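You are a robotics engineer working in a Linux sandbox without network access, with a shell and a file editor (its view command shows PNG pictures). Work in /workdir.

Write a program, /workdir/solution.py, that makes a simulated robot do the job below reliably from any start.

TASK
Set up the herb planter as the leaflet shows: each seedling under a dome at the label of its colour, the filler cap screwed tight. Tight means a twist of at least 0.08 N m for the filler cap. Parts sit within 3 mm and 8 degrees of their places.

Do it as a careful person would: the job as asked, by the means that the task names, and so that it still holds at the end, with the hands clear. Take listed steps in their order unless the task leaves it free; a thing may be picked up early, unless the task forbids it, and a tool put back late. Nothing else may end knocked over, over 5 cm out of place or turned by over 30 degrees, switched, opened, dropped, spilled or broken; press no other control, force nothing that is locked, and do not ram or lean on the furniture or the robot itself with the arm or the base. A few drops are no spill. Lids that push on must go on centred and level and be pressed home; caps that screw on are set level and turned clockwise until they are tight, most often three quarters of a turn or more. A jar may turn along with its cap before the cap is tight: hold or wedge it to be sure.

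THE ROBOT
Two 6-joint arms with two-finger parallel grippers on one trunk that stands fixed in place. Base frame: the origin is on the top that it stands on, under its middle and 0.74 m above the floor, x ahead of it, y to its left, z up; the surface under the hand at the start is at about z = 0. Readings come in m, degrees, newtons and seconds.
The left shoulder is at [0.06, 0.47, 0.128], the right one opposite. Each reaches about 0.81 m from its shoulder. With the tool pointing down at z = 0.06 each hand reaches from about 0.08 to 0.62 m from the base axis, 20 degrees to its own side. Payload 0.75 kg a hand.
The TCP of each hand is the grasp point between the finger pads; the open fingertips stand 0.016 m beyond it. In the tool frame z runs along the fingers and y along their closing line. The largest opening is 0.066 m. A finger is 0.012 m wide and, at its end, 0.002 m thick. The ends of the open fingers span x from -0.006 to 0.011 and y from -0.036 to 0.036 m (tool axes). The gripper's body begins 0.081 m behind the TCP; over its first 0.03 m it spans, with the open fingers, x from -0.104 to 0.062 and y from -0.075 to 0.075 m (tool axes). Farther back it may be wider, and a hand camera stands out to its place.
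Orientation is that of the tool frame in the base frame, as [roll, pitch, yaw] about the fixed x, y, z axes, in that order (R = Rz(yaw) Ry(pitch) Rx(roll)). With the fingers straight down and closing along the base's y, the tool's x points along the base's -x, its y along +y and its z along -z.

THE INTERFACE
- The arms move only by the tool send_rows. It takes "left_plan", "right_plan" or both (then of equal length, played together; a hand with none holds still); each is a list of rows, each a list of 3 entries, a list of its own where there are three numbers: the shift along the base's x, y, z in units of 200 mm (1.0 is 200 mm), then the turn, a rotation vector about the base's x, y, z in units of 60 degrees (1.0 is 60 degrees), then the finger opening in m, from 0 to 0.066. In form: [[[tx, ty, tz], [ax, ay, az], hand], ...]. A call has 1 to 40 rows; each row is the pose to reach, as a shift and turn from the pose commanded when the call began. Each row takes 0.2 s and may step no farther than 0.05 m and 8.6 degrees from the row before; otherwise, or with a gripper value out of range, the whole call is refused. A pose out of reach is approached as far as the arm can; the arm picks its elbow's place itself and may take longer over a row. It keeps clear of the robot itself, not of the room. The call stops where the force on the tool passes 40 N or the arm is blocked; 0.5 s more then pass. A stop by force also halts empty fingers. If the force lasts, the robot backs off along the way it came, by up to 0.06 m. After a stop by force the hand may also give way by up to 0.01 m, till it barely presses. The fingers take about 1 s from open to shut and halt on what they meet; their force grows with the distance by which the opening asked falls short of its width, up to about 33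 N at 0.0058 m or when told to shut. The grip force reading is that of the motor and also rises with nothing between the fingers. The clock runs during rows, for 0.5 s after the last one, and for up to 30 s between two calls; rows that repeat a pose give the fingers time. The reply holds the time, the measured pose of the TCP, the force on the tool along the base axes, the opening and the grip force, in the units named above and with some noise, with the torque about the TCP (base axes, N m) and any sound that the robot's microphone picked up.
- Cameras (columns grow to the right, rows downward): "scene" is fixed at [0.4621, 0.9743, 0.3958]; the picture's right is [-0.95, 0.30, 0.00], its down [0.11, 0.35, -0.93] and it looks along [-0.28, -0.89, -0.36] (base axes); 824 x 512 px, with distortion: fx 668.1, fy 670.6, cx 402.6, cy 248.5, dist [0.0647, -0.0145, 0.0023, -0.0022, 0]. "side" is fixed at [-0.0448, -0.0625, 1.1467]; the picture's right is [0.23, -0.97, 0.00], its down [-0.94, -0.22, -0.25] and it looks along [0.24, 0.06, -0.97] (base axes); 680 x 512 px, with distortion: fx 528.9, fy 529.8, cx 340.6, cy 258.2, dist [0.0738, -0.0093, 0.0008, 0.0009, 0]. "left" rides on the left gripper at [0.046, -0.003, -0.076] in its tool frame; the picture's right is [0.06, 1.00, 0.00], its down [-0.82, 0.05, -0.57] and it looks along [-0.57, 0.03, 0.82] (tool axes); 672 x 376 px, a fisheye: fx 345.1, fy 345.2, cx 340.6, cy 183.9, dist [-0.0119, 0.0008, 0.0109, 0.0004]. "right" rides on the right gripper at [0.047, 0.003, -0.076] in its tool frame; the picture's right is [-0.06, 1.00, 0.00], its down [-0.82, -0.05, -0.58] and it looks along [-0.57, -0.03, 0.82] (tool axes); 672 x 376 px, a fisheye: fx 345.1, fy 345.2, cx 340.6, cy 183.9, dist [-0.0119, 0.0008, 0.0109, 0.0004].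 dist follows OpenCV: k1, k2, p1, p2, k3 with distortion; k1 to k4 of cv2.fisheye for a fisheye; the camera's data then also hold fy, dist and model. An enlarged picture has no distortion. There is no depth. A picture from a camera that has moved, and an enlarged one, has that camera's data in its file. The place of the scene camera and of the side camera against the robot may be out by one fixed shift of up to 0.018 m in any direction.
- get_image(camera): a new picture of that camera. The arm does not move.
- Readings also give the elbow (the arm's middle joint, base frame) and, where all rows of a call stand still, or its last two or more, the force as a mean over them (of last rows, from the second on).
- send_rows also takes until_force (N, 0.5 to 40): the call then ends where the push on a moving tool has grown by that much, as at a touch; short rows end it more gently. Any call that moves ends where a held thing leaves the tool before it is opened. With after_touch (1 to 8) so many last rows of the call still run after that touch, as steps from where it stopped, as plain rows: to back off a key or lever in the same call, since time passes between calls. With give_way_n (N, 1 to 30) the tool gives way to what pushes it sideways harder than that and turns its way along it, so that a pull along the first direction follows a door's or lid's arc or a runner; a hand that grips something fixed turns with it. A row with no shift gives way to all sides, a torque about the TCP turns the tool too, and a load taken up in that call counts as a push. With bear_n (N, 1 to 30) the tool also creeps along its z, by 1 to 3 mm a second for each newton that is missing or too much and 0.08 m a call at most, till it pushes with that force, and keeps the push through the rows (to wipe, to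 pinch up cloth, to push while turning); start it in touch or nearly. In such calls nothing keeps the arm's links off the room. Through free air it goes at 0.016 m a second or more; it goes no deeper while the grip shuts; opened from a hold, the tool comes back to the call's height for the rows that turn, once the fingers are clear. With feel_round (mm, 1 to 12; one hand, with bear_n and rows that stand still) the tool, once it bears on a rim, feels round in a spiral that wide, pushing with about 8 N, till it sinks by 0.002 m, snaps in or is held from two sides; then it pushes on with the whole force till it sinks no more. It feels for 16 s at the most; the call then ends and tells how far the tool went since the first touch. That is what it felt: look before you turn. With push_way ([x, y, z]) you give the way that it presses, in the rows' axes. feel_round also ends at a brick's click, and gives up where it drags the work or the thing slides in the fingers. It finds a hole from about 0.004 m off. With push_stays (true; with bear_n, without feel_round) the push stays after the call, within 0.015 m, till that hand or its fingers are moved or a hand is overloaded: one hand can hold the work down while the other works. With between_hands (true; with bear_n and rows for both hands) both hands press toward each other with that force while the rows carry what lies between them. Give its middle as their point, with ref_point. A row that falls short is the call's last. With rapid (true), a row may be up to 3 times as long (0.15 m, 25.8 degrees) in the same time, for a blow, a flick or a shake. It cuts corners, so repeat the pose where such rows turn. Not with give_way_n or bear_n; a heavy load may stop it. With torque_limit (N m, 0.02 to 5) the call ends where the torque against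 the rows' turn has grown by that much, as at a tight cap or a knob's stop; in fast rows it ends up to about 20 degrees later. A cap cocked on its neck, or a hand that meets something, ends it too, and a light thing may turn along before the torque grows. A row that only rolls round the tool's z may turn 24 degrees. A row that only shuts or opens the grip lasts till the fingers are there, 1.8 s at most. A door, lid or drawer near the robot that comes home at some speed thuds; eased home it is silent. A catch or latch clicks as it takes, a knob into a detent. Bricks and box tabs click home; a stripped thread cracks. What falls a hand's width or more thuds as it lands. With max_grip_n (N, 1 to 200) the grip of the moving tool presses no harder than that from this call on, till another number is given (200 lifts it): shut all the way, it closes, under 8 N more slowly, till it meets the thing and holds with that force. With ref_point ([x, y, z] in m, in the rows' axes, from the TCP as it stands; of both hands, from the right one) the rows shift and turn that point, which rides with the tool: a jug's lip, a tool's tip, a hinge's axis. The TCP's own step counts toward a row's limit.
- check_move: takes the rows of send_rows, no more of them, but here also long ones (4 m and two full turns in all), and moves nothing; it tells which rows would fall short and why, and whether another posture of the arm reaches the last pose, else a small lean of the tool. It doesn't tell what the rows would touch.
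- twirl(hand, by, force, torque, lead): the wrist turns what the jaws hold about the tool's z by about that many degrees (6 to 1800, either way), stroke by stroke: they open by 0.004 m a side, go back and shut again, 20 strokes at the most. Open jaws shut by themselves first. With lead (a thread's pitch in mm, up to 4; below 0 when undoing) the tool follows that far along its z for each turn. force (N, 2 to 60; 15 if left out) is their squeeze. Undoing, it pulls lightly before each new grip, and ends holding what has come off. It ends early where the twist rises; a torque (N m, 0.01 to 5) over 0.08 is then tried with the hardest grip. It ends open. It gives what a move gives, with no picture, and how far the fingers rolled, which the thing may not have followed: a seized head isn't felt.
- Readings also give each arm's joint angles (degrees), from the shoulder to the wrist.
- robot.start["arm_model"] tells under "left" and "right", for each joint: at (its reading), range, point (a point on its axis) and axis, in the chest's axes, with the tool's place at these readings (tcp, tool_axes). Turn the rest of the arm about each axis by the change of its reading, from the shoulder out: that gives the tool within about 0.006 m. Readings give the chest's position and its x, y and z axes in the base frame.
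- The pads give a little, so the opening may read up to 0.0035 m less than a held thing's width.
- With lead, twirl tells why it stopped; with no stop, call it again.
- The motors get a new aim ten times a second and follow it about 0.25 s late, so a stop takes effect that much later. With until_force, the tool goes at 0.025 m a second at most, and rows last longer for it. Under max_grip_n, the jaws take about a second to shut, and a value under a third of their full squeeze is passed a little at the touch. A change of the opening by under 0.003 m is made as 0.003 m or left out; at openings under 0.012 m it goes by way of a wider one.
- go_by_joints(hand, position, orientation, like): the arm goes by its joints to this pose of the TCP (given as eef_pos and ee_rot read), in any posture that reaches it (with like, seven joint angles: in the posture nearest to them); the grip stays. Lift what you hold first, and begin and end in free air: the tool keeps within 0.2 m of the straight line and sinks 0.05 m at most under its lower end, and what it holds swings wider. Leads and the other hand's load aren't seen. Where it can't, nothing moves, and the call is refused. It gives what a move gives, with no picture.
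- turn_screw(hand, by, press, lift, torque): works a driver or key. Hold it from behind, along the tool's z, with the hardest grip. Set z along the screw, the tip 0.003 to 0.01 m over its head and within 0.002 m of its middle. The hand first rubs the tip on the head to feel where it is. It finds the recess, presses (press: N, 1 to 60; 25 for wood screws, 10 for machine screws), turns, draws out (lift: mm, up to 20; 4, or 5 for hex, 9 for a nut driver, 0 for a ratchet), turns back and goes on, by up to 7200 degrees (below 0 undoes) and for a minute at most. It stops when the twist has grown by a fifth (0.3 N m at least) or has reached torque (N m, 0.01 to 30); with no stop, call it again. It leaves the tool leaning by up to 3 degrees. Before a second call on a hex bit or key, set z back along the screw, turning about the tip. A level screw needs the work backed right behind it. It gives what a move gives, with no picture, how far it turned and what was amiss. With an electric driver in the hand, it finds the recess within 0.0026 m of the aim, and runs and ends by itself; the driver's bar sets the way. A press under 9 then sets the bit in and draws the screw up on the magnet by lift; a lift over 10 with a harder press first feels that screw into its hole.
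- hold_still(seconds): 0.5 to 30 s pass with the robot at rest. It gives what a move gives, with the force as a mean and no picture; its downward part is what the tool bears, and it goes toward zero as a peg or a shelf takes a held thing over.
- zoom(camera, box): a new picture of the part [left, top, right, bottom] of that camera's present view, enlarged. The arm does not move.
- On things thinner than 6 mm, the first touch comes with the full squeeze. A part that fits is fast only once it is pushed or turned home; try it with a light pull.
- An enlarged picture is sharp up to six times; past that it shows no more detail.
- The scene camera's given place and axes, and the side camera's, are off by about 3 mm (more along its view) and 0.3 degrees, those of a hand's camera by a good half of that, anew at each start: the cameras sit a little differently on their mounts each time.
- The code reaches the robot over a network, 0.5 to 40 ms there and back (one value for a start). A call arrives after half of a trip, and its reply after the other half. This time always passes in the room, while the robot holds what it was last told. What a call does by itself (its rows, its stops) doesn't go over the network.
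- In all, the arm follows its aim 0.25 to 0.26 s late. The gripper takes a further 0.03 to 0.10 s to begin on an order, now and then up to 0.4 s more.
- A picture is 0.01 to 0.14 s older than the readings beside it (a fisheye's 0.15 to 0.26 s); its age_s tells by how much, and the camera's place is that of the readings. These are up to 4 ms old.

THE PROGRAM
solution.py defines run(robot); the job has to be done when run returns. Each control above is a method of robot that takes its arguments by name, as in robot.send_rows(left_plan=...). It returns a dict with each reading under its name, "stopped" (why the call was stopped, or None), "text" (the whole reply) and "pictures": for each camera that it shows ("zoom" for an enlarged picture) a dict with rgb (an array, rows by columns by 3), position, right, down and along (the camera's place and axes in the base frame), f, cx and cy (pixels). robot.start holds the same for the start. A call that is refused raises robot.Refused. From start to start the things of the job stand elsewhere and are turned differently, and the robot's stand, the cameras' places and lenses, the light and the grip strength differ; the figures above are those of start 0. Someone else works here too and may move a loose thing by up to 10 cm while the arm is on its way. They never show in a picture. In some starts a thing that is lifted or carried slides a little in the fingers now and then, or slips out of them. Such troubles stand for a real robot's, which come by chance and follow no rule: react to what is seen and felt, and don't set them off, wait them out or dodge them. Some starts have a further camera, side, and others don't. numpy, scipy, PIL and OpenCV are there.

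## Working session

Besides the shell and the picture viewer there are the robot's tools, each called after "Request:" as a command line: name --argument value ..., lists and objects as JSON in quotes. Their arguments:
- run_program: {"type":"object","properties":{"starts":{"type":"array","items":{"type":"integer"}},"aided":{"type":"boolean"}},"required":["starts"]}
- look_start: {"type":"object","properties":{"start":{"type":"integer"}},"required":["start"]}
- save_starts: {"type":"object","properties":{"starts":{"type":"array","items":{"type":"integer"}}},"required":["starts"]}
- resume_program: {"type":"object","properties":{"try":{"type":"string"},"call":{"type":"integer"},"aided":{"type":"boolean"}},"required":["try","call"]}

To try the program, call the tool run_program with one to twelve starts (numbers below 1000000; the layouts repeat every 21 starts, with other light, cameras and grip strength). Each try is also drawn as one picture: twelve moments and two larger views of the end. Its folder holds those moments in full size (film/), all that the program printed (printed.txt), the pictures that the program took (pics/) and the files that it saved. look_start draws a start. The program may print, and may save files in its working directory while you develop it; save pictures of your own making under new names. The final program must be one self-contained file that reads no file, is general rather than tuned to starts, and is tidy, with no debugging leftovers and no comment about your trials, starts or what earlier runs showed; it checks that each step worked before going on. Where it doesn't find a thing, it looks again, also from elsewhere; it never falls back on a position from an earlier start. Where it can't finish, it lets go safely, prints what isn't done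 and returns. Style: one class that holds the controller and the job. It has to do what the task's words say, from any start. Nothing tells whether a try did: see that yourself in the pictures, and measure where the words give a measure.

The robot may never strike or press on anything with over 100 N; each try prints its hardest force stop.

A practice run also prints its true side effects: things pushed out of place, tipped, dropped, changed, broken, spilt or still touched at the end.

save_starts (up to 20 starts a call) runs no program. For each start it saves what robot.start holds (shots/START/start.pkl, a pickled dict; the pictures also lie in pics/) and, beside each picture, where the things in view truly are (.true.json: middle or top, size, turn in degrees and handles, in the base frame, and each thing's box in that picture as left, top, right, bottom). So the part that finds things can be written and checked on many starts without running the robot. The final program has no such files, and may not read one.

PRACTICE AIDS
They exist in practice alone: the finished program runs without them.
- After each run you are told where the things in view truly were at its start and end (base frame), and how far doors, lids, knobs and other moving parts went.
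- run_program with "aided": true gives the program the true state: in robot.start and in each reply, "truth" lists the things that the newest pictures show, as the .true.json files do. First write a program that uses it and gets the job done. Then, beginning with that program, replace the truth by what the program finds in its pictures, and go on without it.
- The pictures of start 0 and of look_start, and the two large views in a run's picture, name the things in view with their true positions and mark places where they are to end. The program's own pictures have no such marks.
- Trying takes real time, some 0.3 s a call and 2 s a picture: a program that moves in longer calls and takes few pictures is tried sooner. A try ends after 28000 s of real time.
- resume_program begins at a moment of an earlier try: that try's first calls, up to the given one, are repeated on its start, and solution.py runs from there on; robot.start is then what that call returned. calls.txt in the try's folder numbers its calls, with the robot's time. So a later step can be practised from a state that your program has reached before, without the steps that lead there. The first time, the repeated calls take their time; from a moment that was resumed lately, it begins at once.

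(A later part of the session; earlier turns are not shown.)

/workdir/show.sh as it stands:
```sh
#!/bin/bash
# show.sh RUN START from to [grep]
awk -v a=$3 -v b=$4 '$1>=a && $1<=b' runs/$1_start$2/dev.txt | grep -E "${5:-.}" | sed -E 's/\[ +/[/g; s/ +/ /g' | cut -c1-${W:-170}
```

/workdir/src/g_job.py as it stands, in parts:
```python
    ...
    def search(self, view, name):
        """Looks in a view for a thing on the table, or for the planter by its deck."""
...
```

```bash
cd /workdir && grep -h "DONE post" runs/0[12]*_start*/dev.txt runs/030*/dev.txt | sed -E "s/\[ +/[/g; s/ +/ /g; s/\{'name.*'tilt': ([0-9]+).*/tilt \1/" | cut -d' ' -f6- | tail -60 | paste - - | cut -c1-150; grep -h "OVER hood post" runs/0[012]*_start*/dev.txt | grep -o "| .*" | sed -E 's/\[ +/[/g; s/ +/ /g' | grep -o "tilt [0-9.]*/[0-9]*" | sort | uniq -c | awk '{printf "%s:%s ",$3,$1}'
```

```text
post [-0.03 0.15 -0.05] [-0.05 -0.01 0.12] tilt 0	post [-0.25 -0.02 0.08] [-0.03 -0.03 0.20] tilt 0
post [-0.67 0.22 -0.01] [0.09 0.10 -0.01] tilt 0	post [-0.18 0.26 0.08] [-0.07 0.23 -0.06] tilt 0
post [-0.08 -0.15 0.07] [0.07 -0.43 -0.17] tilt 0	post [0.38 0.14 0.01] [-0.05 0.00 -0.13] tilt 0
post [-0.13 -0.46 0.06] [-0.08 0.03 -0.36] tilt 0	post [-0.15 0.45 -0.19] [-0.14 0.26 -0.25] tilt 0
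post [0.87 -0.15 0.30] [0.11 -0.02 -0.04] tilt 0	post [-0.12 0.03 0.01] [0.08 -0.00 0.06] tilt 0
post [-0.34 0.13 0.09] [0.05 0.03 0.06] tilt 0	post [0.06 0.08 0.07] [0.08 -0.07 -0.09] tilt 0
post [0.15 0.05 0.17] [0.06 0.00 0.03] tilt 0	post [0.35 0.09 0.09] [-0.05 -0.33 0.15] tilt 0
post [-0.47 0.55 0.02] [0.13 0.07 0.17] tilt 180	post [-0.06 0.00 0.12] [0.02 0.17 0.08] tilt 0
post [-0.37 0.29 0.13] [0.08 0.29 -0.13] tilt 0	post [-0.31 0.40 -0.12] [-0.08 0.06 -0.26] tilt 0
post [-0.36 -0.22 0.14] [-0.14 0.22 0.01] tilt 0	post [0.15 -0.05 0.04] [-0.08 -0.06 -0.09] tilt 0
post [-0.33 0.06 0.09] [-0.12 -0.06 -0.01] tilt 0	post [-0.41 -0.27 0.12] [-0.16 0.14 0.28] tilt 0
post [-0.02 0.12 0.01] [-0.04 -0.12 -0.08] tilt 0	post [-0.51 0.39 0.36] [-0.04 0.01 -0.00] tilt 0
post [-0.34 0.01 0.06] [-0.06 0.18 0.02] tilt 0	post [-0.05 0.06 0.07] [0.14 -0.21 0.25] tilt 0
post [0.01 0.01 0.13] [0.05 0.04 0.21] tilt 0	post [-0.27 -0.35 0.07] [0.01 -0.11 -0.13] tilt 0
post [0.34 0.10 0.03] [0.12 -0.04 0.00] tilt 0	post [0.36 -0.12 0.15] [-0.07 -0.02 -0.03] tilt 0
post [-0.23 0.49 -0.15] [0.04 0.34 0.09] tilt 0	post [-0.60 0.56 -0.20] [-0.14 0.32 0.20] tilt 0
post [-0.89 0.64 0.09] [0.24 0.51 -0.30] tilt 0	post [-0.16 -0.10 0.07] [0.12 0.08 -0.01] tilt 0
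post [-0.24 0.36 -0.15] [-0.12 0.13 -0.22] tilt 0	post [-0.21 0.27 -0.13] [0.05 0.17 -0.06] tilt 0
post [-0.00 0.23 0.10] [0.01 0.05 0.33] tilt 0	post [-0.64 0.01 0.14] [0.05 0.25 0.41] tilt 0
post [-0.10 -0.03 0.05] [0.04 0.08 -0.04] tilt 0	post [-0.17 0.27 -0.01] [0.14 0.15 -0.07] tilt 180
post [0.18 -0.12 0.16] [-0.10 0.12 -0.12] tilt 0	post [-0.48 0.08 0.09] [0.15 -0.05 -0.05] tilt 180
post [0.09 0.14 0.15] [-0.06 0.03 0.06] tilt 0	post [-0.60 0.30 0.16] [0.05 0.31 0.09] tilt 0
post [-0.11 -0.14 0.11] [0.18 0.03 -0.07] tilt 0	post [-0.49 0.25 0.14] [0.06 0.15 0.14] tilt 180
post [-0.29 0.17 -0.19] [0.27 0.33 -0.14] tilt 0	post [0.11 -0.26 0.09] [-0.11 -0.02 0.11] tilt 180
post [-0.23 0.37 -0.24] [-0.06 -0.28 0.17] None	post [-0.52 0.06 0.12] [0.12 -0.23 0.04] None
post [-0.31 0.13 0.06] [-0.04 0.05 0.06] None	post [0.48 -0.28 0.05] [0.05 0.16 -0.08] None
post [0.11 0.06 0.01] [-0.07 0.15 0.13] None	post [-0.26 0.04 0.10] [-0.02 0.08 -0.04] None
post [-0.08 -0.26 0.00] [0.05 0.11 0.10] None	post [-0.06 0.27 0.24] [0.09 -0.02 0.14] None
post [-0.08 -0.08 0.14] [0.09 0.08 -0.25] None	post [-0.29 -0.09 0.11] [-0.19 -0.06 -0.08] None
post [-0.31 -0.11 0.11] [-0.05 0.19 -0.12] None	post [0.18 -0.38 0.14] [0.15 0.07 -0.00] None
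0.0/0:3 0.1/0:20 0.1/180:2 0.2/0:12 0.2/180:1 0.3/0:5 0.3/39:1 0.4/0:1 0.5/0:2 
```

```bash
cd /workdir && W=150 ./show.sh 030 112 408 450 'post|OVER|WIGGLE|TROUBLE|PLAN|look|grip'; echo ------; W=150 ./show.sh 030 113 455 472 'PLAN|TROUBLE|hood|travel'; echo -----;  W=150 ./show.sh 030 107 108 128 'PLAN|TROUBLE|steer|deck|travel'
```

```text
 410 1066 999 grip right 0.0340 width 33.4
 412 1070 1000 grip right 0.0660 width 65.4
 413 1070 1001 look right tcp [199.60 -185.69 188.36]
 413 1070 1003 STATE before post 413
 413 1070 1003 PLAN post right lean 0 w 20 z 137 cost 0.1 None
 415 1079 1008 look right tcp [362.80 -506.99 203.27]
 415 1079 1009 post True sh 0.92 len 86 shown 0.87 chi 3.4 d [-0.73 -0.67 0.80] [-0.08 0.10 0.05] 
 416 1081 1010 grip right 0.0400 width 42.4
 418 1083 1011 look right tcp [363.02 -506.15 187.28]
 418 1083 1012 post True sh 0.96 len 103 shown 0.86 chi 1.1 d [-0.11 -0.34 0.51] [-0.02 0.05 0.05] 
 420 1088 1014 grip right 0.0000 width 18.9
 424 1103 1026 look right tcp [239.89 -93.77 272.65]
 424 1103 1027 post True sh 0.62 len 86 shown 0.89 chi 4.5 d [0.09 -4.30 1.54] [-2.13 -0.15 0.16] 
 426 1105 1030 look right tcp [238.94 -93.47 263.59]
 426 1105 1031 post True sh 0.63 len 90 shown 0.90 chi 10.2 d [-0.11 -2.15 0.16] [-0.71 0.07 0.31] 
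 426 1105 1031 doubt deck post 0.42
 426 1105 1031 doubt deck post 0.42
 427 1107 1033 OVER post deck [0.25 -0.10 30.26 0.13 -0.03 -0.13] | 
 428 1109 1035 lower post 0.0217 0.0280
 428 1109 1035 WIGGLE post 0.9000
 429 1114 1044 lower post 0.0217 0.0283
 429 1114 1044 WIGGLE post 1.8000
 430 1120 1052 lower post 0.0217 0.0282
 431 1122 1053 TROUBLE the post does not go home
 432 1124 1055 grip right 0.0000 width 18.9
 435 1137 1065 look right tcp [235.75 -94.28 272.83]
 435 1137 1068 post True sh 0.90 len 130 shown 0.91 chi 4.3 d [-1.76 -2.90 -0.83] [-1.54 0.38 -0.53] 
 437 1140 1071 look right tcp [235.08 -94.23 263.43]
 437 1140 1073 post True sh 0.92 len 132 shown 0.91 chi 1.7 d [0.30 -0.42 -0.14] [-0.14 -0.10 -0.33] 
 437 1140 1073 doubt deck post 0.37
 439 1149 1080 look left tcp [273.45 38.36 201.88]
 439 1149 1082 post True sh 0.93 len 104 shown 0.89 chi 3.7 d [-0.39 0.38 -1.12] [0.01 -0.06 0.12] 
 440 1149 1084 look left zoom tcp [273.66 38.52 201.61]
 440 1149 1085 post True sh 0.91 len 67 shown 0.36 chi 10.9 d [-0.27 0.76 -0.69] [-0.01 -0.06 0.35] 
 440 1149 1085 doubt deck post 0.41
 440 1149 1085 doubt deck post 0.41
 444 1157 1089 OVER post deck [-0.61 0.09 30.93 -0.05 0.18 -0.01] | 
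 445 1158 1091 lower post 0.0217 0.0239
 446 1160 1094 lower post 0.0135 0.0145
 447 1161 1096 lower post 0.0052 0.0071
 448 1163 1099 lower post -0.0030 -0.0000
 449 1164 1100 grip right 0.0400 width 39.8
------
 456 1138 1114 travel left miss [0.02 -0.18 -0.24 0.12 0.21 -0.13] q [-11.84 33.07 76.14 -23.15 62.35 -105.04]
 457 1138 1115 hood True sh 0.87 len 171 shown 0.53 chi 1.1 d [-0.28 -0.08 0.78] [0.13 0.06 -0.04] 
 460 1141 1118 hood True sh 0.86 len 151 shown 0.44 chi 3.9 d [0.13 0.50 0.11] [0.17 0.06 -0.10] 
 464 1149 1122 TROUBLE the hood cannot be set down from this grip
 467 1165 1135 travel left miss [0.17 0.23 -0.44 -0.01 0.48 -0.14] q [-17.93 36.07 68.71 -1.37 96.48 -2.88]
 468 1165 1137 hood True sh 0.96 len 122 shown 0.29 chi 7.4 d [-1.16 -1.52 -0.20] [-0.37 0.11 0.02] 
 470 1168 1140 hood True sh 0.92 len 117 shown 0.29 chi 4.5 d [-0.06 0.60 0.52] [0.46 -0.01 0.18] 
 472 1171 1142 OVER hood table [0.10 0.58 1.81 0.31 0.16 -0.02] | 
-----
 108 340 362 steer right touch miss [-0.20 -0.84 0.40] rot [0.08 0.03 0.01] z 105.8
 109 341 363 steer right touch miss [0.10 -0.18 0.80] rot [0.11 -0.06 0.08] z 97.8
 110 343 364 steer right touch miss [-0.51 -1.32 -3.42] rot [0.01 0.44 0.03] z 89.8
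 112 346 366 steer right free miss [-0.08 0.60 -0.00] rot [-0.02 -0.19 -0.05] z 136.1
 114 348 368 deck True sh 0.88 len 223 shown 0.53 chi 0.5 d [0.07 0.11 -0.28] [0.10 0.05 -0.00] 
 114 348 369 STATE before deck 114
 114 348 369 PLAN deck right lean 22 w 26 z 23 cost 1.3 None
 115 356 373 travel right miss [0.12 -0.06 0.31 -0.19 -0.22 -0.04] q [39.31 45.21 50.98 23.08 73.23 118.24]
 116 356 376 deck True sh 0.98 len 364 shown 0.41 chi 7.1 d [0.15 -0.65 0.17] [-0.45 -0.21 0.06] 
 118 359 378 steer right free miss [0.59 -0.14 2.29] rot [-0.12 0.15 -0.30] z 61.3
 119 359 381 deck True sh 0.97 len 310 shown 0.33 chi 5.4 d [-0.34 0.18 -0.57] [-0.15 -0.11 0.01] 
 120 362 383 steer right touch miss [-0.06 -0.45 -3.23] rot [0.20 -0.15 0.13] z 34.4
 121 363 384 steer right touch miss [-0.66 0.15 -3.35] rot [0.28 -0.05 -0.06] z 34.4
 121 363 384 TROUBLE the fingers met something at the deck
 122 366 385 steer right touch miss [0.29 0.30 0.10] rot [-0.09 0.03 0.01] z 77.8
 122 366 385 PLAN deck right lean -22 w 26 z 23 cost 1.7 None
 124 379 391 travel right miss [-0.07 0.25 0.12 0.04 -0.28 0.14] q [40.06 45.97 48.71 22.64 74.52 -60.84]
 125 379 395 deck True sh 0.95 len 313 shown 0.42 chi 10.1 d [-0.91 0.89 1.69] [0.09 0.01 0.06] 
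 127 383 397 steer right free miss [-0.14 -0.33 -0.60] rot [0.09 -0.05 0.04] z 64.0
 128 383 399 deck True sh 0.88 len 321 shown 0.43 chi 7.7 d [0.60 -0.57 0.21] [-0.22 -0.12 0.20] 
```

```bash
cd /workdir && cat > exp/postshare.py <<'EOF'
import glob,re,collections
import numpy as np
rows=[]
for f in sorted(glob.glob('runs/01[5-9]_*/dev.txt')+glob.glob('runs/02[0-2]_*/dev.txt')+glob.glob('runs/030_*/dev.txt')):
    phase='early'
    for l in open(f):
        if 'STATE before post' in l: phase='post'
        if 'STATE before hood' in l: phase='hood'
        if 'DONE hood' in l: phase='end'
        if 'SABOTAGE post' in l or 'SABOTAGE hood' in l: break
        m=re.search(r' post +(True|False) sh ([\d.]+) len +(\d+) shown ([\d.]+) chi +([-\d.]+) d \[(.*?)\] \[(.*?)\]',l)
        if m: rows.append((phase,m[1],float(m[2]),int(m[3]),float(m[4]),float(m[5]),np.linalg.norm([float(x) for x in m[6].split()]),np.linalg.norm([float(x) for x in m[7].split()][:2]),f[5:17],l.split()[0]))
for ph in ('early','post','hood','end'):
    for lo,hi in ((0,30),(30,999)):
        R=[r for r in rows if r[0]==ph and lo<=r[3]<hi]
        print(ph,lo,len(R),np.histogram([r[2] for r in R],[0,.4,.55,.6,.65,.7,.75,.8,.9,1.01])[0],'chi',[round(np.median([r[5] for r in R if a<=r[2]<b] or [0]),1) for a,b in ((.55,.65),(.65,.75),(.75,.85),(.85,1.1))])
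for r in rows:
    if r[0]=='post' and r[2]<.8: print(r[1:6],'%.1f %.1f'%r[6:8],*r[8:])
EOF
python3 exp/postshare.py
```

```text
early 0 95 [ 0  0  1  1  1  3 10 34 45] chi [np.float64(0.4), np.float64(0.6), np.float64(0.2), np.float64(0.4)]
early 30 147 [ 0  1  1  2  0  1  5 52 85] chi [np.float64(4.5), np.float64(2.2), np.float64(1.8), np.float64(1.0)]
post 0 1 [0 1 0 0 0 0 0 0 0] chi [np.float64(0.0), np.float64(0.0), np.float64(0.0), np.float64(0.0)]
post 30 375 [  2   5   3   5   6  13  15  81 245] chi [np.float64(8.7), np.float64(9.5), np.float64(2.1), np.float64(2.1)]
hood 0 107 [ 9 19  9  2  4  4  1 17 42] chi [np.float64(3.8), np.float64(9.9), np.float64(0.5), np.float64(0.6)]
hood 30 25 [ 0  0  0  0  0  1  0  7 17] chi [np.float64(0.0), np.float64(18.7), np.float64(0.0), np.float64(1.3)]
end 0 30 [ 0  0  0  0  0  1  2  6 21] chi [np.float64(0.0), np.float64(0.6), np.float64(0.1), np.float64(0.3)]
end 30 35 [ 0  0  0  0  0  0  0  8 27] chi [np.float64(0.0), np.float64(0.0), np.float64(0.4), np.float64(0.2)]
('True', 0.7, 65, 0.86, 11.3) 4.0 0.8 015_start43/ 555
('True', 0.72, 69, 0.89, 4.1) 1.7 0.3 015_start43/ 557
('False', 0.46, 37, 0.86, 5.8) 1.8 1.8 015_start45/ 423
('True', 0.76, 85, 0.57, 2.7) 3.0 1.4 015_start59/ 480
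('True', 0.65, 69, 0.72, 22.0) 14.1 5.0 016_start63/ 400
('True', 0.73, 49, 0.98, 2.1) 2.9 0.3 016_start63/ 421
('True', 0.74, 52, 1.0, 0.3) 0.6 0.1 016_start64/ 376
('True', 0.7, 42, 0.97, 6.7) 5.2 0.0 016_start68/ 419
('True', 0.76, 108, 0.91, 2.1) 3.4 1.3 016_start73/ 407
('True', 0.72, 101, 0.92, 9.5) 1.5 0.5 016_start73/ 409
('True', 0.73, 85, 0.77, 19.9) 13.0 4.8 016_start74/ 417
('False', 0.43, 12, 0.85, 3.4) 22.6 20.9 016_start75/ 415
('True', 0.79, 97, 0.92, 0.4) 0.5 0.2 016_start75/ 432
('True', 0.78, 102, 0.92, 0.8) 0.4 0.1 016_start75/ 434
('False', 0.42, 34, 0.82, 16.5) 4.0 3.0 016_start76/ 474
('True', 0.7, 60, 0.97, 402.2) 10.1 4.6 016_start77/ 398
('False', 0.55, 60, 0.9, 37.7) 3.0 2.0 016_start77/ 400
('True', 0.79, 94, 0.96, 1.6) 1.7 0.3 016_start77/ 416
('True', 0.79, 103, 0.92, 4.7) 4.0 1.4 016_start78/ 419
('True', 0.79, 95, 0.91, 37.8) 3.4 0.7 016_start78/ 421
('False', 0.49, 60, 0.36, 17.5) 4.1 1.5 017_start84/ 395
('True', 0.7, 51, 1.0, 9.9) 6.2 0.2 017_start84/ 415
('True', 0.59, 54, 0.71, 28.7) 1.4 0.7 017_start85/ 389
('True', 0.7, 79, 0.96, 4.0) 3.1 0.6 017_start86/ 437
('True', 0.76, 86, 0.96, 1.8) 0.4 0.2 017_start86/ 439
('True', 0.67, 60, 0.94, 4.7) 1.5 0.3 017_start87/ 368
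('True', 0.76, 66, 0.93, 1.1) 1.4 0.2 017_start87/ 395
('True', 0.69, 66, 0.88, 4.7) 3.1 0.6 017_start89/ 426
('True', 0.55, 54, 0.79, 7.2) 7.5 2.7 017_start89/ 428
('True', 0.73, 50, 1.0, 6.8) 5.0 0.2 017_start89/ 444
('False', 0.51, 54, 0.66, 24.0) 11.8 4.1 017_start90/ 403
('True', 0.73, 71, 0.66, 19.7) 7.4 2.4 017_start90/ 405
('True', 0.78, 51, 1.0, 3.5) 3.6 0.1 017_start90/ 420
('True', 0.61, 90, 0.92, 4.0) 3.7 0.9 017_start91/ 406
('True', 0.75, 81, 0.89, 57.5) 7.2 2.2 017_start92/ 441
('True', 0.66, 105, 0.88, 53.7) 6.6 2.1 017_start92/ 444
('False', 0.49, 51, 0.31, 14.8) 4.7 0.2 017_start92/ 445
('False', 0.38, 53, 0.35, 2.6) 0.5 0.1 017_start92/ 449
('True', 0.69, 50, 0.43, 16.4) 1.9 3.4 022_start101 493
('True', 0.78, 68, 1.0, 3.0) 1.5 0.1 022_start99/ 429
('True', 0.78, 73, 0.75, 11.7) 4.0 0.8 030_start106 424
('True', 0.73, 49, 1.0, 20.6) 10.7 1.1 030_start106 443
('True', 0.78, 61, 0.93, 2.0) 2.6 0.4 030_start107 461
('True', 0.64, 55, 0.87, 3.9) 3.3 0.6 030_start108 443
('True', 0.75, 42, 0.44, 4.1) 1.3 0.4 030_start108 460
('True', 0.61, 64, 0.67, 26.2) 14.5 5.4 030_start110 423
('True', 0.65, 70, 0.62, 6.2) 2.6 0.8 030_start110 426
('True', 0.62, 86, 0.89, 4.5) 4.6 2.1 030_start112 424
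('True', 0.63, 90, 0.9, 10.2) 2.2 0.7 030_start112 426
('False', 0.38, 31, 0.94, 41.7) 4.8 1.6 030_start113 451
```

```bash
cd /workdir && python3 pv.py 2 0.7 030:112:424 030:112:435 030:110:423 030:110:426 030:106:443 030:108:443; cat src/c_vision.py
```

```text
# ------------------------------------------------------------------ seeing

TABLE_RGB = np.array([96.6, 110.0, 75.2])
COLOUR_TABLE = np.array(list(COLOURS.values()), np.float32)
MIRROR = COLOUR_ID["mirror"]


def table_gain(rgb):
    """The gain for each channel that gives the table its nominal colour, or None without enough table."""
    pixels = cv2.blur(rgb, (5, 5))[::4, ::4].reshape(-1, 3).astype(float)
    red, blue = np.log((pixels[:, [0, 2]] + 2) / (pixels[:, [1]] + 2)).T
    table = (red < 0.02) & (red > -0.3) & (blue > -0.6) & (red + blue < -0.4) & (pixels[:, 1] > 45)
    return TABLE_RGB / np.median(pixels[table], axis=0) if table.mean() > 0.08 else None


def likeness(rgb, colour, glare):
    """How well pixels match a colour (0 to 1); colour is an id, or ids that broadcast against them. From the
    level glare on, a channel is overexposed and tells less."""
    red, blue, red_spread, blue_spread, dark, bright = np.moveaxis(COLOUR_TABLE[colour], -1, 0)
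    log, level = np.log(rgb + 4), np.maximum(np.maximum(rgb[..., 0], rgb[..., 1]), rgb[..., 2])
    grain = (2.5 / (level + 4)) ** 2 + 0.02 * (rgb > glare).any(-1)
    d = ((log[..., 0] - log[..., 1] - red) ** 2 / (red_spread ** 2 + grain)
         + (log[..., 2] - log[..., 1] - blue) ** 2 / (blue_spread ** 2 + grain))
    not_darker = np.clip((level - dark) / (0.3 * dark + 1) + 0.5 + (dark == 0), 0, 1)
    not_brighter = np.clip((bright - level) / (0.4 * bright + 1) + 0.5 + 9 * (bright > 250), 0, 1)
    return not_darker * not_brighter / (1 + (d / 2) ** 2)


def colour_map(view, colour):
    if colour not in view["maps"]:
        smooth = cv2.GaussianBlur(view["rgb"], (0, 0), 0.8)
        view["maps"][colour] = likeness(smooth, colour, view["glare"]).astype(np.float32)
    return view["maps"][colour]


def sample(image, pixels):
    pixels = pixels.astype(np.float32)
    return cv2.remap(image, pixels[..., 0], pixels[..., 1], cv2.INTER_LINEAR, borderMode=cv2.BORDER_REPLICATE)


def entry(piece, eye, points, margin):
    """Where the lines from eye through points enter a solid (1 at the point itself, inf for a miss)."""
    normals, offsets = piece["planes"][:, :3], piece["planes"][:, 3]
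    height = normals @ eye + offsets - margin
    rate = (points - eye) @ normals.T
    t = -height / np.where(np.abs(rate) < 1e-12, 1e-12, rate)
    enter, leave = np.where(rate < 0, t, 0).max(1), np.where(rate >= 0, t, np.inf).min(1)
    return np.where(enter < leave, enter, np.inf)


def contour(model, eye, focal):
    """The edge samples that face the eye: the sharp corner's points, the points that show, tangents, the colours
    on their left and right, and the length that each stands for (less where another edge is close)."""
    e = model["edges"]
    distance = np.linalg.norm(eye - e["P"], axis=1)
    seen_a, seen_b = [((eye - e["P"]) * e[normal]).sum(1) * e[width] * focal / distance ** 2
                      for normal, width in (("A", "width_a"), ("B", "width_b"))]
    convex = (np.cross(e["A"], e["B"]) * e["D"]).sum(1) > -1e-6
    a_only, b_only = convex & (seen_a > 0.3) & (seen_b <= 0.3), convex & (seen_b > 0.3) & (seen_a <= 0.3)
    both = (seen_a > 1) & (seen_b > 1) & ((e["a"] != e["b"]) | e["crease"])
    left = np.where(b_only, e["b"], e["a"])
    keep = (a_only | b_only | both) & (left > 0)
    e = {key: values[keep] for key, values in e.items()}
    seen_a, seen_b, b_only, both, left = [values[keep] for values in (seen_a, seen_b, b_only, both, left)]
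    narrowest = np.where(both, np.minimum(seen_a, seen_b), np.maximum(seen_a, seen_b))
    length = e["spacing"] * np.where((narrowest < 3) & (left != COLOUR_ID["black"]), 0.2, 1.0)
    length *= np.where(both & (e["rounding"] > 0), 0.4, 1.0)
    tangent = np.where(b_only[:, None], -e["D"], e["D"])
    bulge = np.where(both[:, None], unit(e["A"] + e["B"]), unit(np.cross(tangent, eye - e["P"])))
    corner = (e["A"] + e["B"]) / (1 + (e["A"] * e["B"]).sum(1, keepdims=True))
    out = [(e["P"], e["P"] + e["rounding"][:, None] * (bulge - corner), tangent, left,
            np.where(both | e["crease"] & (e["rounding"] == 0), e["b"], 0), length)]
    for flank in model["flanks"]:
        (r0, z0), (r1, z1) = flank["ends"]
        slope, (x, y, z) = (r1 - r0) / (z1 - z0), eye - flank["at"]
        cosine = (r0 + slope * (z - z0)) / (np.hypot(x, y) + 1e-9)
        n = int(np.hypot(r1 - r0, z1 - z0) / flank["spacing"] + 0.63) + 1
        for side in (1, -1) if abs(cosine) < 0.97 else ():
            angle = np.arctan2(y, x) + side * np.arccos(cosine)
            ends = flank["at"] + np.outer([r0, r1], [np.cos(angle), np.sin(angle), 0]) + np.outer([z0, z1], UP)
            points = ends[0] + np.outer((np.arange(n) + 0.5) / n, ends[1] - ends[0])
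            out.append((points, points, np.tile(side * unit(ends[1] - ends[0]), (n, 1)), np.full(n, flank["colour"]),
                        np.zeros(n, int), np.full(n, flank["spacing"])))
    return [np.concatenate(part) for part in zip(*out)]


def visible_edges(view, model, pose, others):
    """The model's edge samples that show in a view. pose and the others' poses are in the camera's axes."""
    eye, lens = inv(pose)[:3, 3], view["lens"]
    samples = contour(model, eye, lens["f"] / view["blur"])
    X = apply(pose, samples[1])
    uv = project(lens, X)
    keep = (X[:, 2] > 0.02) & (uv > 4).all(1) & (uv < np.array(view["rgb"].shape[1::-1]) - 5).all(1)
    corner, P, D, inner, outer, spacing, X, uv = [values[keep] for values in (*samples, X, uv)]
    distance = np.linalg.norm(X, axis=1)
    beside = corner + unit(np.cross(D, eye - P)) * (distance * 2.0 / lens["f"])[:, None]
    keep = np.ones(len(P), bool)
    for piece in model["solids"]:
        if piece["hides_own"]:
            keep &= entry(piece, eye, corner, -0.5 * MM) > 1 - 2.5 * MM / distance
    hidden = spacing[~keep].sum()
    behind, behind_colour = np.full(len(P), np.inf), np.zeros(len(P), int)
    for other, other_pose in [(model, pose)] + others:
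        into = inv(other_pose) @ pose
        start, ends = apply(into, eye), apply(into, beside)
        sight = unit(ends - start)
        for piece in other["solids"]:
            to_piece = piece["middle"] - start
            miss = to_piece @ to_piece - np.maximum(sight @ to_piece, 0) ** 2
            near = np.flatnonzero(keep & (miss < (piece["radius"] + 3 * MM) ** 2))
            if not len(near) or (other is model and not piece["hides_own"]):
                continue
            t = entry(piece, start, ends[near], 0.0)
            closer = t < behind[near]
            behind[near[closer]], behind_colour[near[closer]] = t[closer], COLOUR_ID[piece["colour"]]
            if other_pose is not pose:
                keep[near] &= entry(piece, start, apply(into, P[near]), 1.0 * MM) > 1 - 4 * MM / distance[near]
    keep &= (outer > 0) | (behind_colour != inner)
    along = (project(lens, apply(pose, P + D * 1e-4)) - uv) / 1e-4
    normal = unit(along)[:, ::-1] * [-1, 1]
    weight = np.minimum(np.linalg.norm(along, axis=1) * spacing / (4 * view["blur"]), 1.0)
    return dict(P=P[keep], normal=normal[keep], inner=inner[keep], outer=outer[keep], weight=weight[keep],
                shown=spacing[keep].sum() / (samples[5].sum() - hidden + 1e-9))


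def linearise(lens, pose, P):
    """Pixels of a model's points and their change with a small motion of the model."""
    X = apply(pose, P)
    uv = project(lens, X)
    by_shift = np.stack([(project(lens, X + pose[:3, k] * 1e-5) - uv) / 1e-5 for k in range(3)], -1)
    return uv, np.concatenate([by_shift, np.cross(P[:, None, :], by_shift)], -1)


def outline_score(view, at, normal, inner, gap):
    """For each row of pixels in at, how well the edge samples there part their colours from the rest."""
    score = 0
    for colour in np.unique(inner):
        k = inner == colour
        image = view["rgb"] if colour == MIRROR else colour_map(view, colour)
        contrast = sample(image, at[:, k] - normal[k] * gap) - sample(image, at[:, k] + normal[k] * gap)
        score = score + (np.minimum(np.abs(contrast).sum(-1) / 40, 1) if colour == MIRROR else contrast).sum(1)
    return score


def rough_fit(view, edges, pose, cov):
    """The motion within cov that best lays the edges on their colours, by a search that narrows."""
    rng = np.random.default_rng(0)
    outline = np.flatnonzero(edges["inner"] != edges["outer"])
    if len(outline) < 8:
        return np.zeros(6)
    pick = rng.choice(outline, 100, p=edges["weight"][outline] / edges["weight"][outline].sum())
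    uv, J = linearise(view["lens"], pose, edges["P"][pick])
    values, axes = np.linalg.eigh(cov)
    root = axes * np.sqrt(np.maximum(values, 0))
    J = J @ root
    reach, size = np.sqrt((J ** 2).sum((1, 2)).mean()), np.sqrt(uv.var(0).sum())
    best, scale = np.zeros(6), 1.2
    while reach * scale > 1.5 * view["blur"]:
        draws = best + rng.standard_normal((int(np.clip(60 * reach * scale, 300, 1500)), 6)) * scale
        draws[0] = best
        at = uv + (draws @ J.reshape(-1, 6).T).reshape(len(draws), -1, 2)
        gap = np.clip(reach * scale / 4, 1.5, max(1.5, size / 5))
        score = outline_score(view, at, edges["normal"][pick], edges["inner"][pick], gap) - 0.5 * (draws ** 2).sum(1)
        best, scale = draws[score.argmax()], scale * 0.55
    return root @ best


def match_edges(view, edges, uv, reach):
    """For each sample, the offset along its normal of the best edge of its colours, and that edge's quality."""
    offsets = np.arange(-np.ceil(reach) - 3, np.ceil(reach) + 3.1, 0.5)
    normal = edges["normal"]
    at = uv[:, None] + normal[:, None] * offsets[None, :, None]
    along = (normal[:, ::-1] * [1, -1])[:, None]
    rgb = (sample(view["rgb"], at) + sample(view["rgb"], at + along) + sample(view["rgb"], at - along)) / 3
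    inner, outer = [likeness(rgb, edges[side][:, None], view["glare"]) for side in ("inner", "outer")]
    change = np.linalg.norm(rgb[:, 4:] - rgb[:, :-4], axis=-1)[:, 3:-3]
    gate = np.maximum(inner[:, :-10] - inner[:, 10:], 0)
    gate *= np.where(edges["outer"][:, None] > 0, outer[:, 10:], 1)
    darker = 1 - rgb[:, 10:].sum(-1) / (rgb[:, :-10].sum(-1) + 1)
    gate = np.where((edges["outer"] == edges["inner"])[:, None], inner[:, :-10] * np.clip(4 * darker, 0, 1), gate)
    gate = np.where((edges["inner"] == MIRROR)[:, None], 1.0, gate)
    offsets = offsets[5:-5]
    peak = np.zeros_like(change, bool)
    peak[:, 1:-1] = (change[:, 1:-1] >= change[:, :-2]) & (change[:, 1:-1] > change[:, 2:])
    quality = peak * np.minimum(change / 18, 1) * np.minimum(gate * 2, 1)
    k = np.clip((quality * change ** 0.3 * np.exp(-0.5 * (offsets / reach) ** 2)).argmax(1), 1, len(offsets) - 2)
    n = np.arange(len(k))
    before, top, after = change[n, k - 1], change[n, k], change[n, k + 1]
    fine = np.clip(0.25 * (after - before) / np.maximum(2 * top - before - after, 1e-6), -0.5, 0.5)
    return offsets[k] + fine, quality[n, k]


def fit(view, model, pose, cov, others=()):
    """Fits a model, expected at pose within cov, to a view. Returns the fitted pose, the picture's information
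    about it (matrix and vector), the share of its outline that shows, the length of the edges that are due, the
    share of these that were found (less if those of one direction are not), their length, and the length of
    those that pin it in its weakest direction."""
    others = list(others)
    edges = visible_edges(view, model, pose, others)
    if edges["weight"].sum() < 4:
        return None
    d = rough_fit(view, edges, pose, cov)
    prior = np.linalg.inv(cov + spread(0.01, 0.01))
    blur = view["blur"]
    for reach in (6 * blur, 3 * blur, 1.8 * blur):
        edges = visible_edges(view, model, pose @ step(d), others)
        if edges["weight"].sum() < 4:
            return None
        uv, J = linearise(view["lens"], pose @ step(d), edges["P"])
        offset, quality = match_edges(view, edges, uv, reach)
        J = np.einsum("ni,nij->nj", edges["normal"], J)
        target = offset + J @ d
        for width in np.array([0.8, 0.6, 0.45, 0.4, 0.4]) * reach:
            w = edges["weight"] * quality / (1 + ((target - J @ d) / width) ** 2) ** 2 / (0.5 * blur) ** 2
            info, vector = (J.T * w) @ J, (J.T * w) @ target
            d = np.linalg.solve(info + prior, vector)
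    found = edges["weight"] * (quality > 0.25) * (np.abs(target - J @ d) < 1.2 * blur)
    ways = unit(J[:, :2])
    held, due = [(ways.T * w) @ ways + 2 * np.eye(2) for w in (found, edges["weight"])]
    share = min(found.sum() / edges["weight"].sum(), 2 * np.linalg.eigvals(np.linalg.solve(due, held)).real.min())
    return dict(pose=pose @ step(d), info=info, vector=vector, shown=edges["shown"], due=edges["weight"].sum(),
                share=share, length=found.sum(), pinned=np.linalg.eigvalsh(held)[0] - 2)
```

View /workdir/tmp/m.jpg

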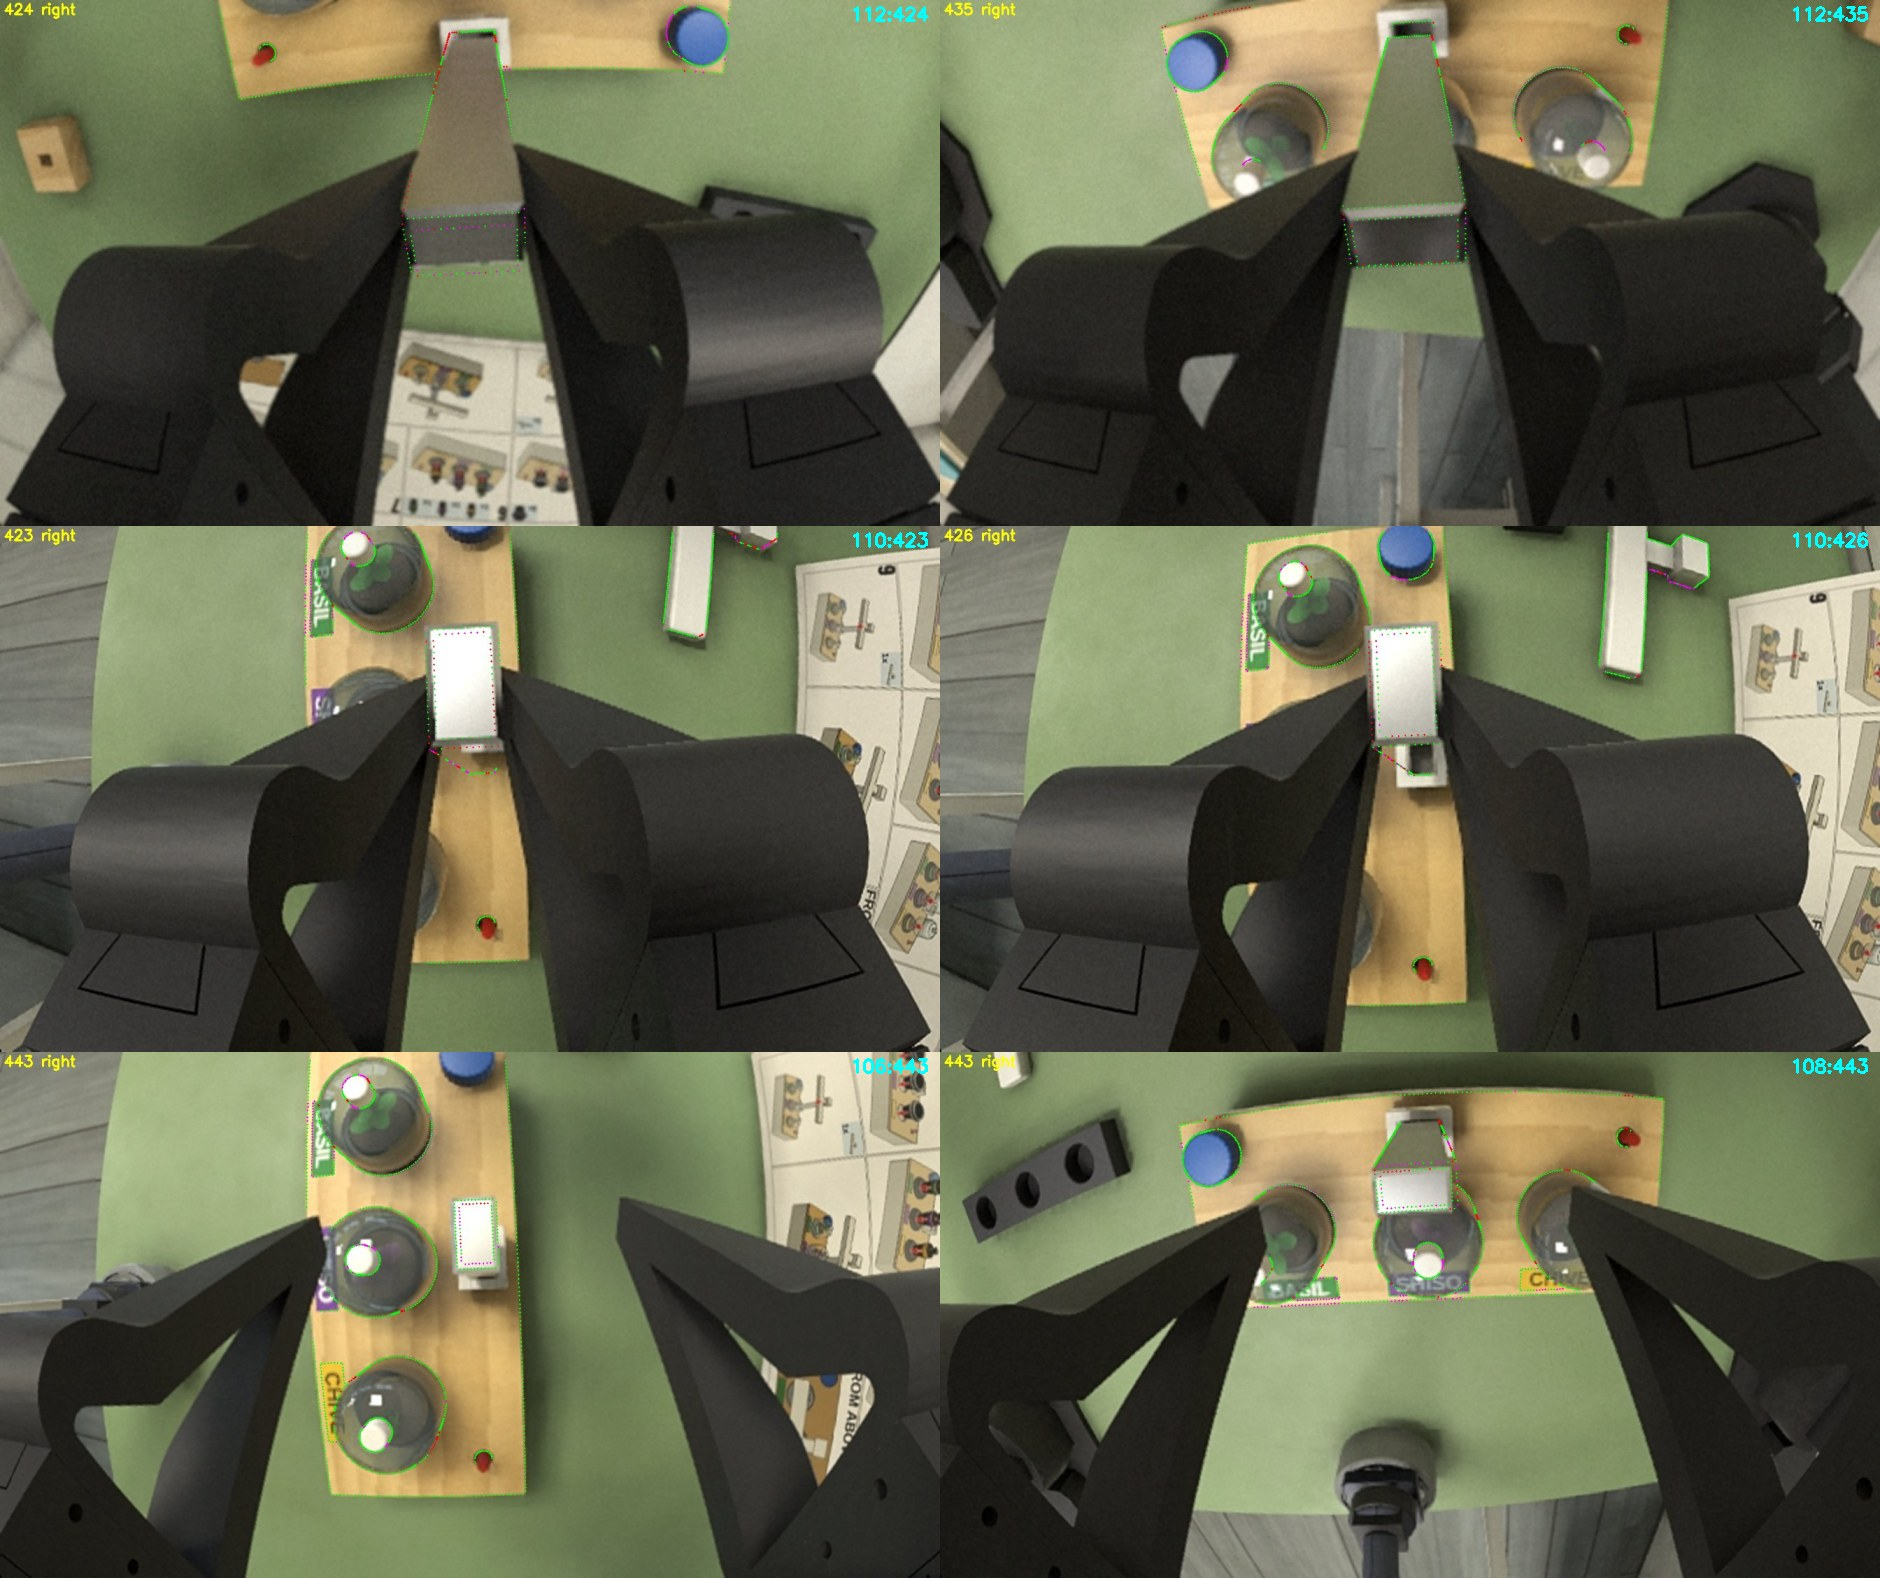

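```bash
cd /workdir && for f in runs/016_*/dev.txt runs/017_*/dev.txt runs/030_*/dev.txt; do awk -v f=${f:5:12} '/STATE before post/{p=1} p&&/zoom/&&!o{z++} p&&/OVER post deck/{o=1} p&&/WIGGLE post/{w++} p&&/TROUBLE/{t++} /DONE post/{printf "%s z%d w%d t%d | ", f,z,w,t; exit}' $f; done; echo; grep -h "no place to look" runs/01[5-9]*/dev.txt runs/0[23]*/dev.txt | wc -l;  grep -l "no place to look" runs/01[5-9]*/dev.txt runs/0[23]*/dev.txt
```

```text
016_start63/ z2 w3 t0 | 016_start64/ z1 w0 t0 | 016_start68/ z2 w0 t0 | 016_start69/ z1 w2 t0 | 016_start70/ z0 w0 t0 | 016_start73/ z0 w1 t0 | 016_start74/ z2 w0 t0 | 016_start75/ z3 w0 t1 | 016_start76/ z0 w0 t0 | 016_start77/ z1 w0 t1 | 016_start78/ z1 w0 t0 | 016_start79/ z0 w0 t0 | 017_start80/ z1 w0 t0 | 017_start81/ z0 w0 t0 | 017_start82/ z0 w0 t0 | 017_start84/ z2 w0 t0 | 017_start85/ z3 w1 t0 | 017_start86/ z1 w0 t0 | 017_start87/ z1 w0 t0 | 017_start89/ z1 w0 t0 | 017_start90/ z1 w1 t0 | 017_start91/ z0 w0 t0 | 017_start92/ z2 w3 t0 | 030_start106 z1 w1 t0 | 030_start107 z1 w0 t0 | 030_start108 z0 w0 t0 | 030_start109 z1 w0 t0 | 030_start110 z2 w0 t0 | 030_start111 z1 w2 t0 | 030_start112 z0 w2 t1 | 030_start113 z2 w2 t0 | 030_start114 z0 w0 t0 | 030_start115 z0 w0 t0 | 030_start116 z1 w1 t0 | 030_start117 z0 w0 t0 | 
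12
runs/015_start46/dev.txt
runs/015_start61/dev.txt
runs/017_start88/dev.txt
```

```bash
cd /workdir && grep -n -B3 "no place to look" runs/017_start88/dev.txt runs/015_start46/dev.txt runs/015_start61/dev.txt | sed -E 's/\[ +/[/g; s/ +/ /g' | cut -c1-150 | head -30; for s in 106 111 113; do W=140 ./show.sh 030 $s 400 470 'post|OVER|zoom' | awk '/STATE before post/{p=1} p{print} /DONE post/{exit}'; done
```

```text
runs/017_start88/dev.txt-544- 247 738 865 look left tcp [411.52 568.77 284.87]
runs/017_start88/dev.txt-545- 247 738 866 hood True sh 0.96 len 86 shown 0.90 chi 1.0 d [-0.57 0.63 0.47] [-0.01 0.12 -0.04] err [-1.86 -1.25 0.06] ti
runs/017_start88/dev.txt-546- 247 738 866 cup 3 True sh 0.80 len 18 shown 0.30 chi 0.4 d [-0.09 0.33 -0.12] [-0.01 -0.13 -0.02] err [-2.02 0.03 -0.04]
runs/017_start88/dev.txt:547: 247 738 867 TROUBLE no place to look from
--
runs/017_start88/dev.txt-695- 299 930 1159 FALLEN? deck
runs/017_start88/dev.txt-696- 299 930 1160 hood True sh 0.93 len 83 shown 0.90 chi 0.9 d [-0.51 0.28 0.58] [-0.01 0.06 -0.04] err [-1.76 -1.29 0.07] t
runs/017_start88/dev.txt-697- 299 930 1160 cup 3 True sh 0.81 len 20 shown 0.32 chi 0.2 d [-0.01 0.21 -0.12] [0.01 -0.10 -0.01] err [-1.97 -0.05 -0.05
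runs/017_start88/dev.txt:698: 299 930 1161 TROUBLE no place to look from
--
runs/015_start46/dev.txt-566- 234 695 1226 DROPPED cup 3 [177.12 70.04 141.11]
runs/015_start46/dev.txt-567- 234 695 1226 DROPPED to table
runs/015_start46/dev.txt-568- 235 697 1228 grip left 0.0420 width 41.9
runs/015_start46/dev.txt:569: 235 697 1228 TROUBLE no place to look from
runs/015_start46/dev.txt-570- 236 699 1230 steer left touch miss [0.21 -0.13 0.06] rot [-0.20 0.01 0.02] z 239.3
runs/015_start46/dev.txt:571: 236 699 1230 TROUBLE no place to look from
runs/015_start46/dev.txt:572: 236 699 1230 TROUBLE no place to look from
runs/015_start46/dev.txt:573: 236 699 1231 TROUBLE no place to look from
runs/015_start46/dev.txt:574: 236 699 1231 TROUBLE no place to look from
--
runs/015_start61/dev.txt-341- 134 377 494 DROPPED cap [230.56 -71.77 129.17]
runs/015_start61/dev.txt-342- 134 377 494 DROPPED to table
runs/015_start61/dev.txt-343- 135 379 495 grip right 0.0200 width 19.9
runs/015_start61/dev.txt:344: 135 379 495 TROUBLE no place to look from
runs/015_start61/dev.txt-345- 136 382 497 steer right touch miss [-1.06 -0.69 0.62] rot [-0.05 0.01 0.43] z 189.2
runs/015_start61/dev.txt:346: 136 382 498 TROUBLE no place to look from
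runs/015_start61/dev.txt-347- 137 384 499 steer right touch miss [-0.77 -0.45 -2.99] rot [0.24 0.07 0.32] z 228.5
runs/015_start61/dev.txt:348: 137 384 500 TROUBLE no place to look from
runs/015_start61/dev.txt:349: 137 384 500 TROUBLE no place to look from
runs/015_start61/dev.txt:350: 137 384 501 TROUBLE no place to look from
 412 1033 1031 STATE before post 412
 412 1033 1032 PLAN post right lean 30 w 12 z 137 cost 1.8 None
 415 1048 1040 post True sh 0.89 len 64 shown 1.00 chi 2.3 d [0.60 -0.24 0.96] [-0.17 0.03 0.30] 
 418 1051 1043 post True sh 0.93 len 80 shown 1.00 chi 2.1 d [0.29 -0.41 1.14] [-0.10 -0.03 0.21] 
 424 1070 1061 post True sh 0.78 len 73 shown 0.75 chi 11.7 d [1.63 -0.55 -3.62] [-0.05 -0.84 -0.22] 
 426 1072 1065 post True sh 0.82 len 72 shown 0.57 chi 4.7 d [3.10 -0.14 -0.78] [-0.16 -1.28 -0.09] 
 426 1072 1065 doubt deck post 1.60
 428 1079 1073 post True sh 0.91 len 74 shown 0.94 chi 0.6 d [-0.22 -0.99 0.37] [-0.34 0.04 -0.04] 
 429 1079 1075 look left zoom tcp [294.55 172.44 225.04]
 429 1079 1076 post True sh 0.97 len 72 shown 0.36 chi 4.2 d [-0.24 0.63 0.29] [0.08 0.09 0.39] 
 429 1079 1076 doubt deck post 0.64
 429 1079 1076 doubt deck post 0.64
 434 1088 1082 OVER post deck [-0.99 0.59 28.08 -0.05 0.02 0.21] | 
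 435 1089 1083 lower post 0.0217 0.0245
 436 1090 1085 lower post 0.0135 0.0219
 436 1090 1085 WIGGLE post 0.9000
 437 1096 1095 lower post 0.0135 0.0140
 438 1097 1098 lower post 0.0052 0.0053
 439 1099 1100 lower post -0.0030 -0.0009
 443 1104 1105 post True sh 0.73 len 49 shown 1.00 chi 20.6 d [1.41 -0.55 -10.60] [-0.24 -1.05 -0.19] 
 443 1104 1105 DONE post [-0.23 0.37 -0.24] [-0.06 -0.28 0.17] None
 443 1135 1103 STATE before post 443
 443 1135 1103 PLAN post right lean 30 w 12 z 137 cost 1.5 None
 446 1146 1109 post True sh 0.97 len 71 shown 1.00 chi 1.6 d [-0.05 -0.25 1.12] [-0.17 0.07 0.15] 
 449 1149 1113 post True sh 0.97 len 83 shown 1.00 chi 1.7 d [-0.04 -0.15 0.86] [-0.09 -0.06 0.10] 
 457 1176 1132 post True sh 0.89 len 87 shown 0.91 chi 3.4 d [0.44 -0.16 1.82] [-0.16 -0.05 0.14] 
 459 1178 1135 post True sh 0.93 len 90 shown 0.90 chi 1.8 d [1.76 0.85 0.55] [0.19 -0.62 0.28] 
 459 1178 1135 doubt deck post 2.58
 462 1194 1147 post True sh 1.00 len 37 shown 0.44 chi 3.2 d [-1.94 -0.38 -0.58] [-0.29 0.26 -0.24] 
 463 1194 1149 look left zoom tcp [223.73 28.03 196.34]
 463 1194 1150 post True sh 0.97 len 66 shown 0.46 chi 8.7 d [0.65 0.75 -1.34] [-0.03 -0.54 -0.57] 
 463 1194 1150 doubt deck post 0.39
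 463 1194 1150 doubt deck post 0.39
 469 1204 1156 OVER post deck [0.44 -1.27 30.50 -0.08 -0.02 -0.05] | 
 470 1205 1158 lower post 0.0217 0.0227
 414 1015 1005 STATE before post 414
 414 1015 1005 PLAN post right lean 15 w 12 z 137 cost 0.9 None
 416 1025 1011 post True sh 0.94 len 73 shown 0.95 chi 1.4 d [-0.18 0.19 0.71] [-0.14 -0.03 0.09] 
 419 1028 1014 post True sh 0.82 len 77 shown 0.95 chi 2.5 d [-0.11 -0.03 1.28] [-0.01 -0.08 -0.02] 
 427 1055 1035 post True sh 0.83 len 92 shown 0.96 chi 0.7 d [0.48 0.32 0.46] [0.01 0.18 -0.17] 
 429 1058 1040 post True sh 0.83 len 93 shown 0.96 chi 7.4 d [-1.78 -0.68 0.51] [-0.29 0.60 -0.01] 
 429 1058 1040 doubt deck post 0.49
 431 1066 1048 post True sh 0.92 len 106 shown 0.91 chi 3.0 d [-0.54 0.64 0.26] [-0.02 -0.00 -0.01] 
 432 1066 1049 look left zoom tcp [174.08 125.50 220.45]
 432 1066 1050 post True sh 1.00 len 78 shown 0.39 chi 27.6 d [-0.80 1.23 -0.72] [0.22 -0.09 0.04] 
 432 1066 1050 doubt deck post 2.84
 435 1080 1061 post True sh 0.96 len 127 shown 0.85 chi 0.7 d [0.38 0.29 -0.05] [-0.21 0.22 0.04] 
 436 1080 1063 look left zoom tcp [281.02 97.31 181.28]
 436 1080 1065 post True sh 0.97 len 74 shown 0.37 chi 0.6 d [-0.19 -0.02 0.26] [-0.04 0.12 0.14] 
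 436 1080 1065 doubt deck post 0.40
 436 1080 1065 doubt deck post 0.40
 441 1089 1070 OVER post deck [0.61 0.72 29.74 0.02 -0.12 -0.21] | 
 442 1091 1072 lower post 0.0217 0.0256
 442 1091 1072 WIGGLE post 0.9000
 443 1096 1080 lower post 0.0217 0.0226
 444 1098 1083 lower post 0.0135 0.0146
 445 1099 1085 lower post 0.0052 0.0092
 445 1099 1085 WIGGLE post 0.9000
 446 1105 1092 lower post 0.0052 0.0051
 447 1106 1095 lower post -0.0030 0.0001
 451 1112 1100 post False sh 0.38 len 31 shown 0.94 chi 41.7 d [-2.32 -1.13 4.07] [-1.56 0.43 10.51] 
 452 1112 1102 look right zoom tcp [232.20 11.12 276.67]
 452 1112 1102 post True sh 0.92 len 114 shown 0.88 chi 0.9 d [0.39 -0.12 1.24] [0.05 -0.17 0.08] 
 452 1112 1102 DONE post [-0.06 0.27 0.24] [0.09 -0.02 0.14] None
```

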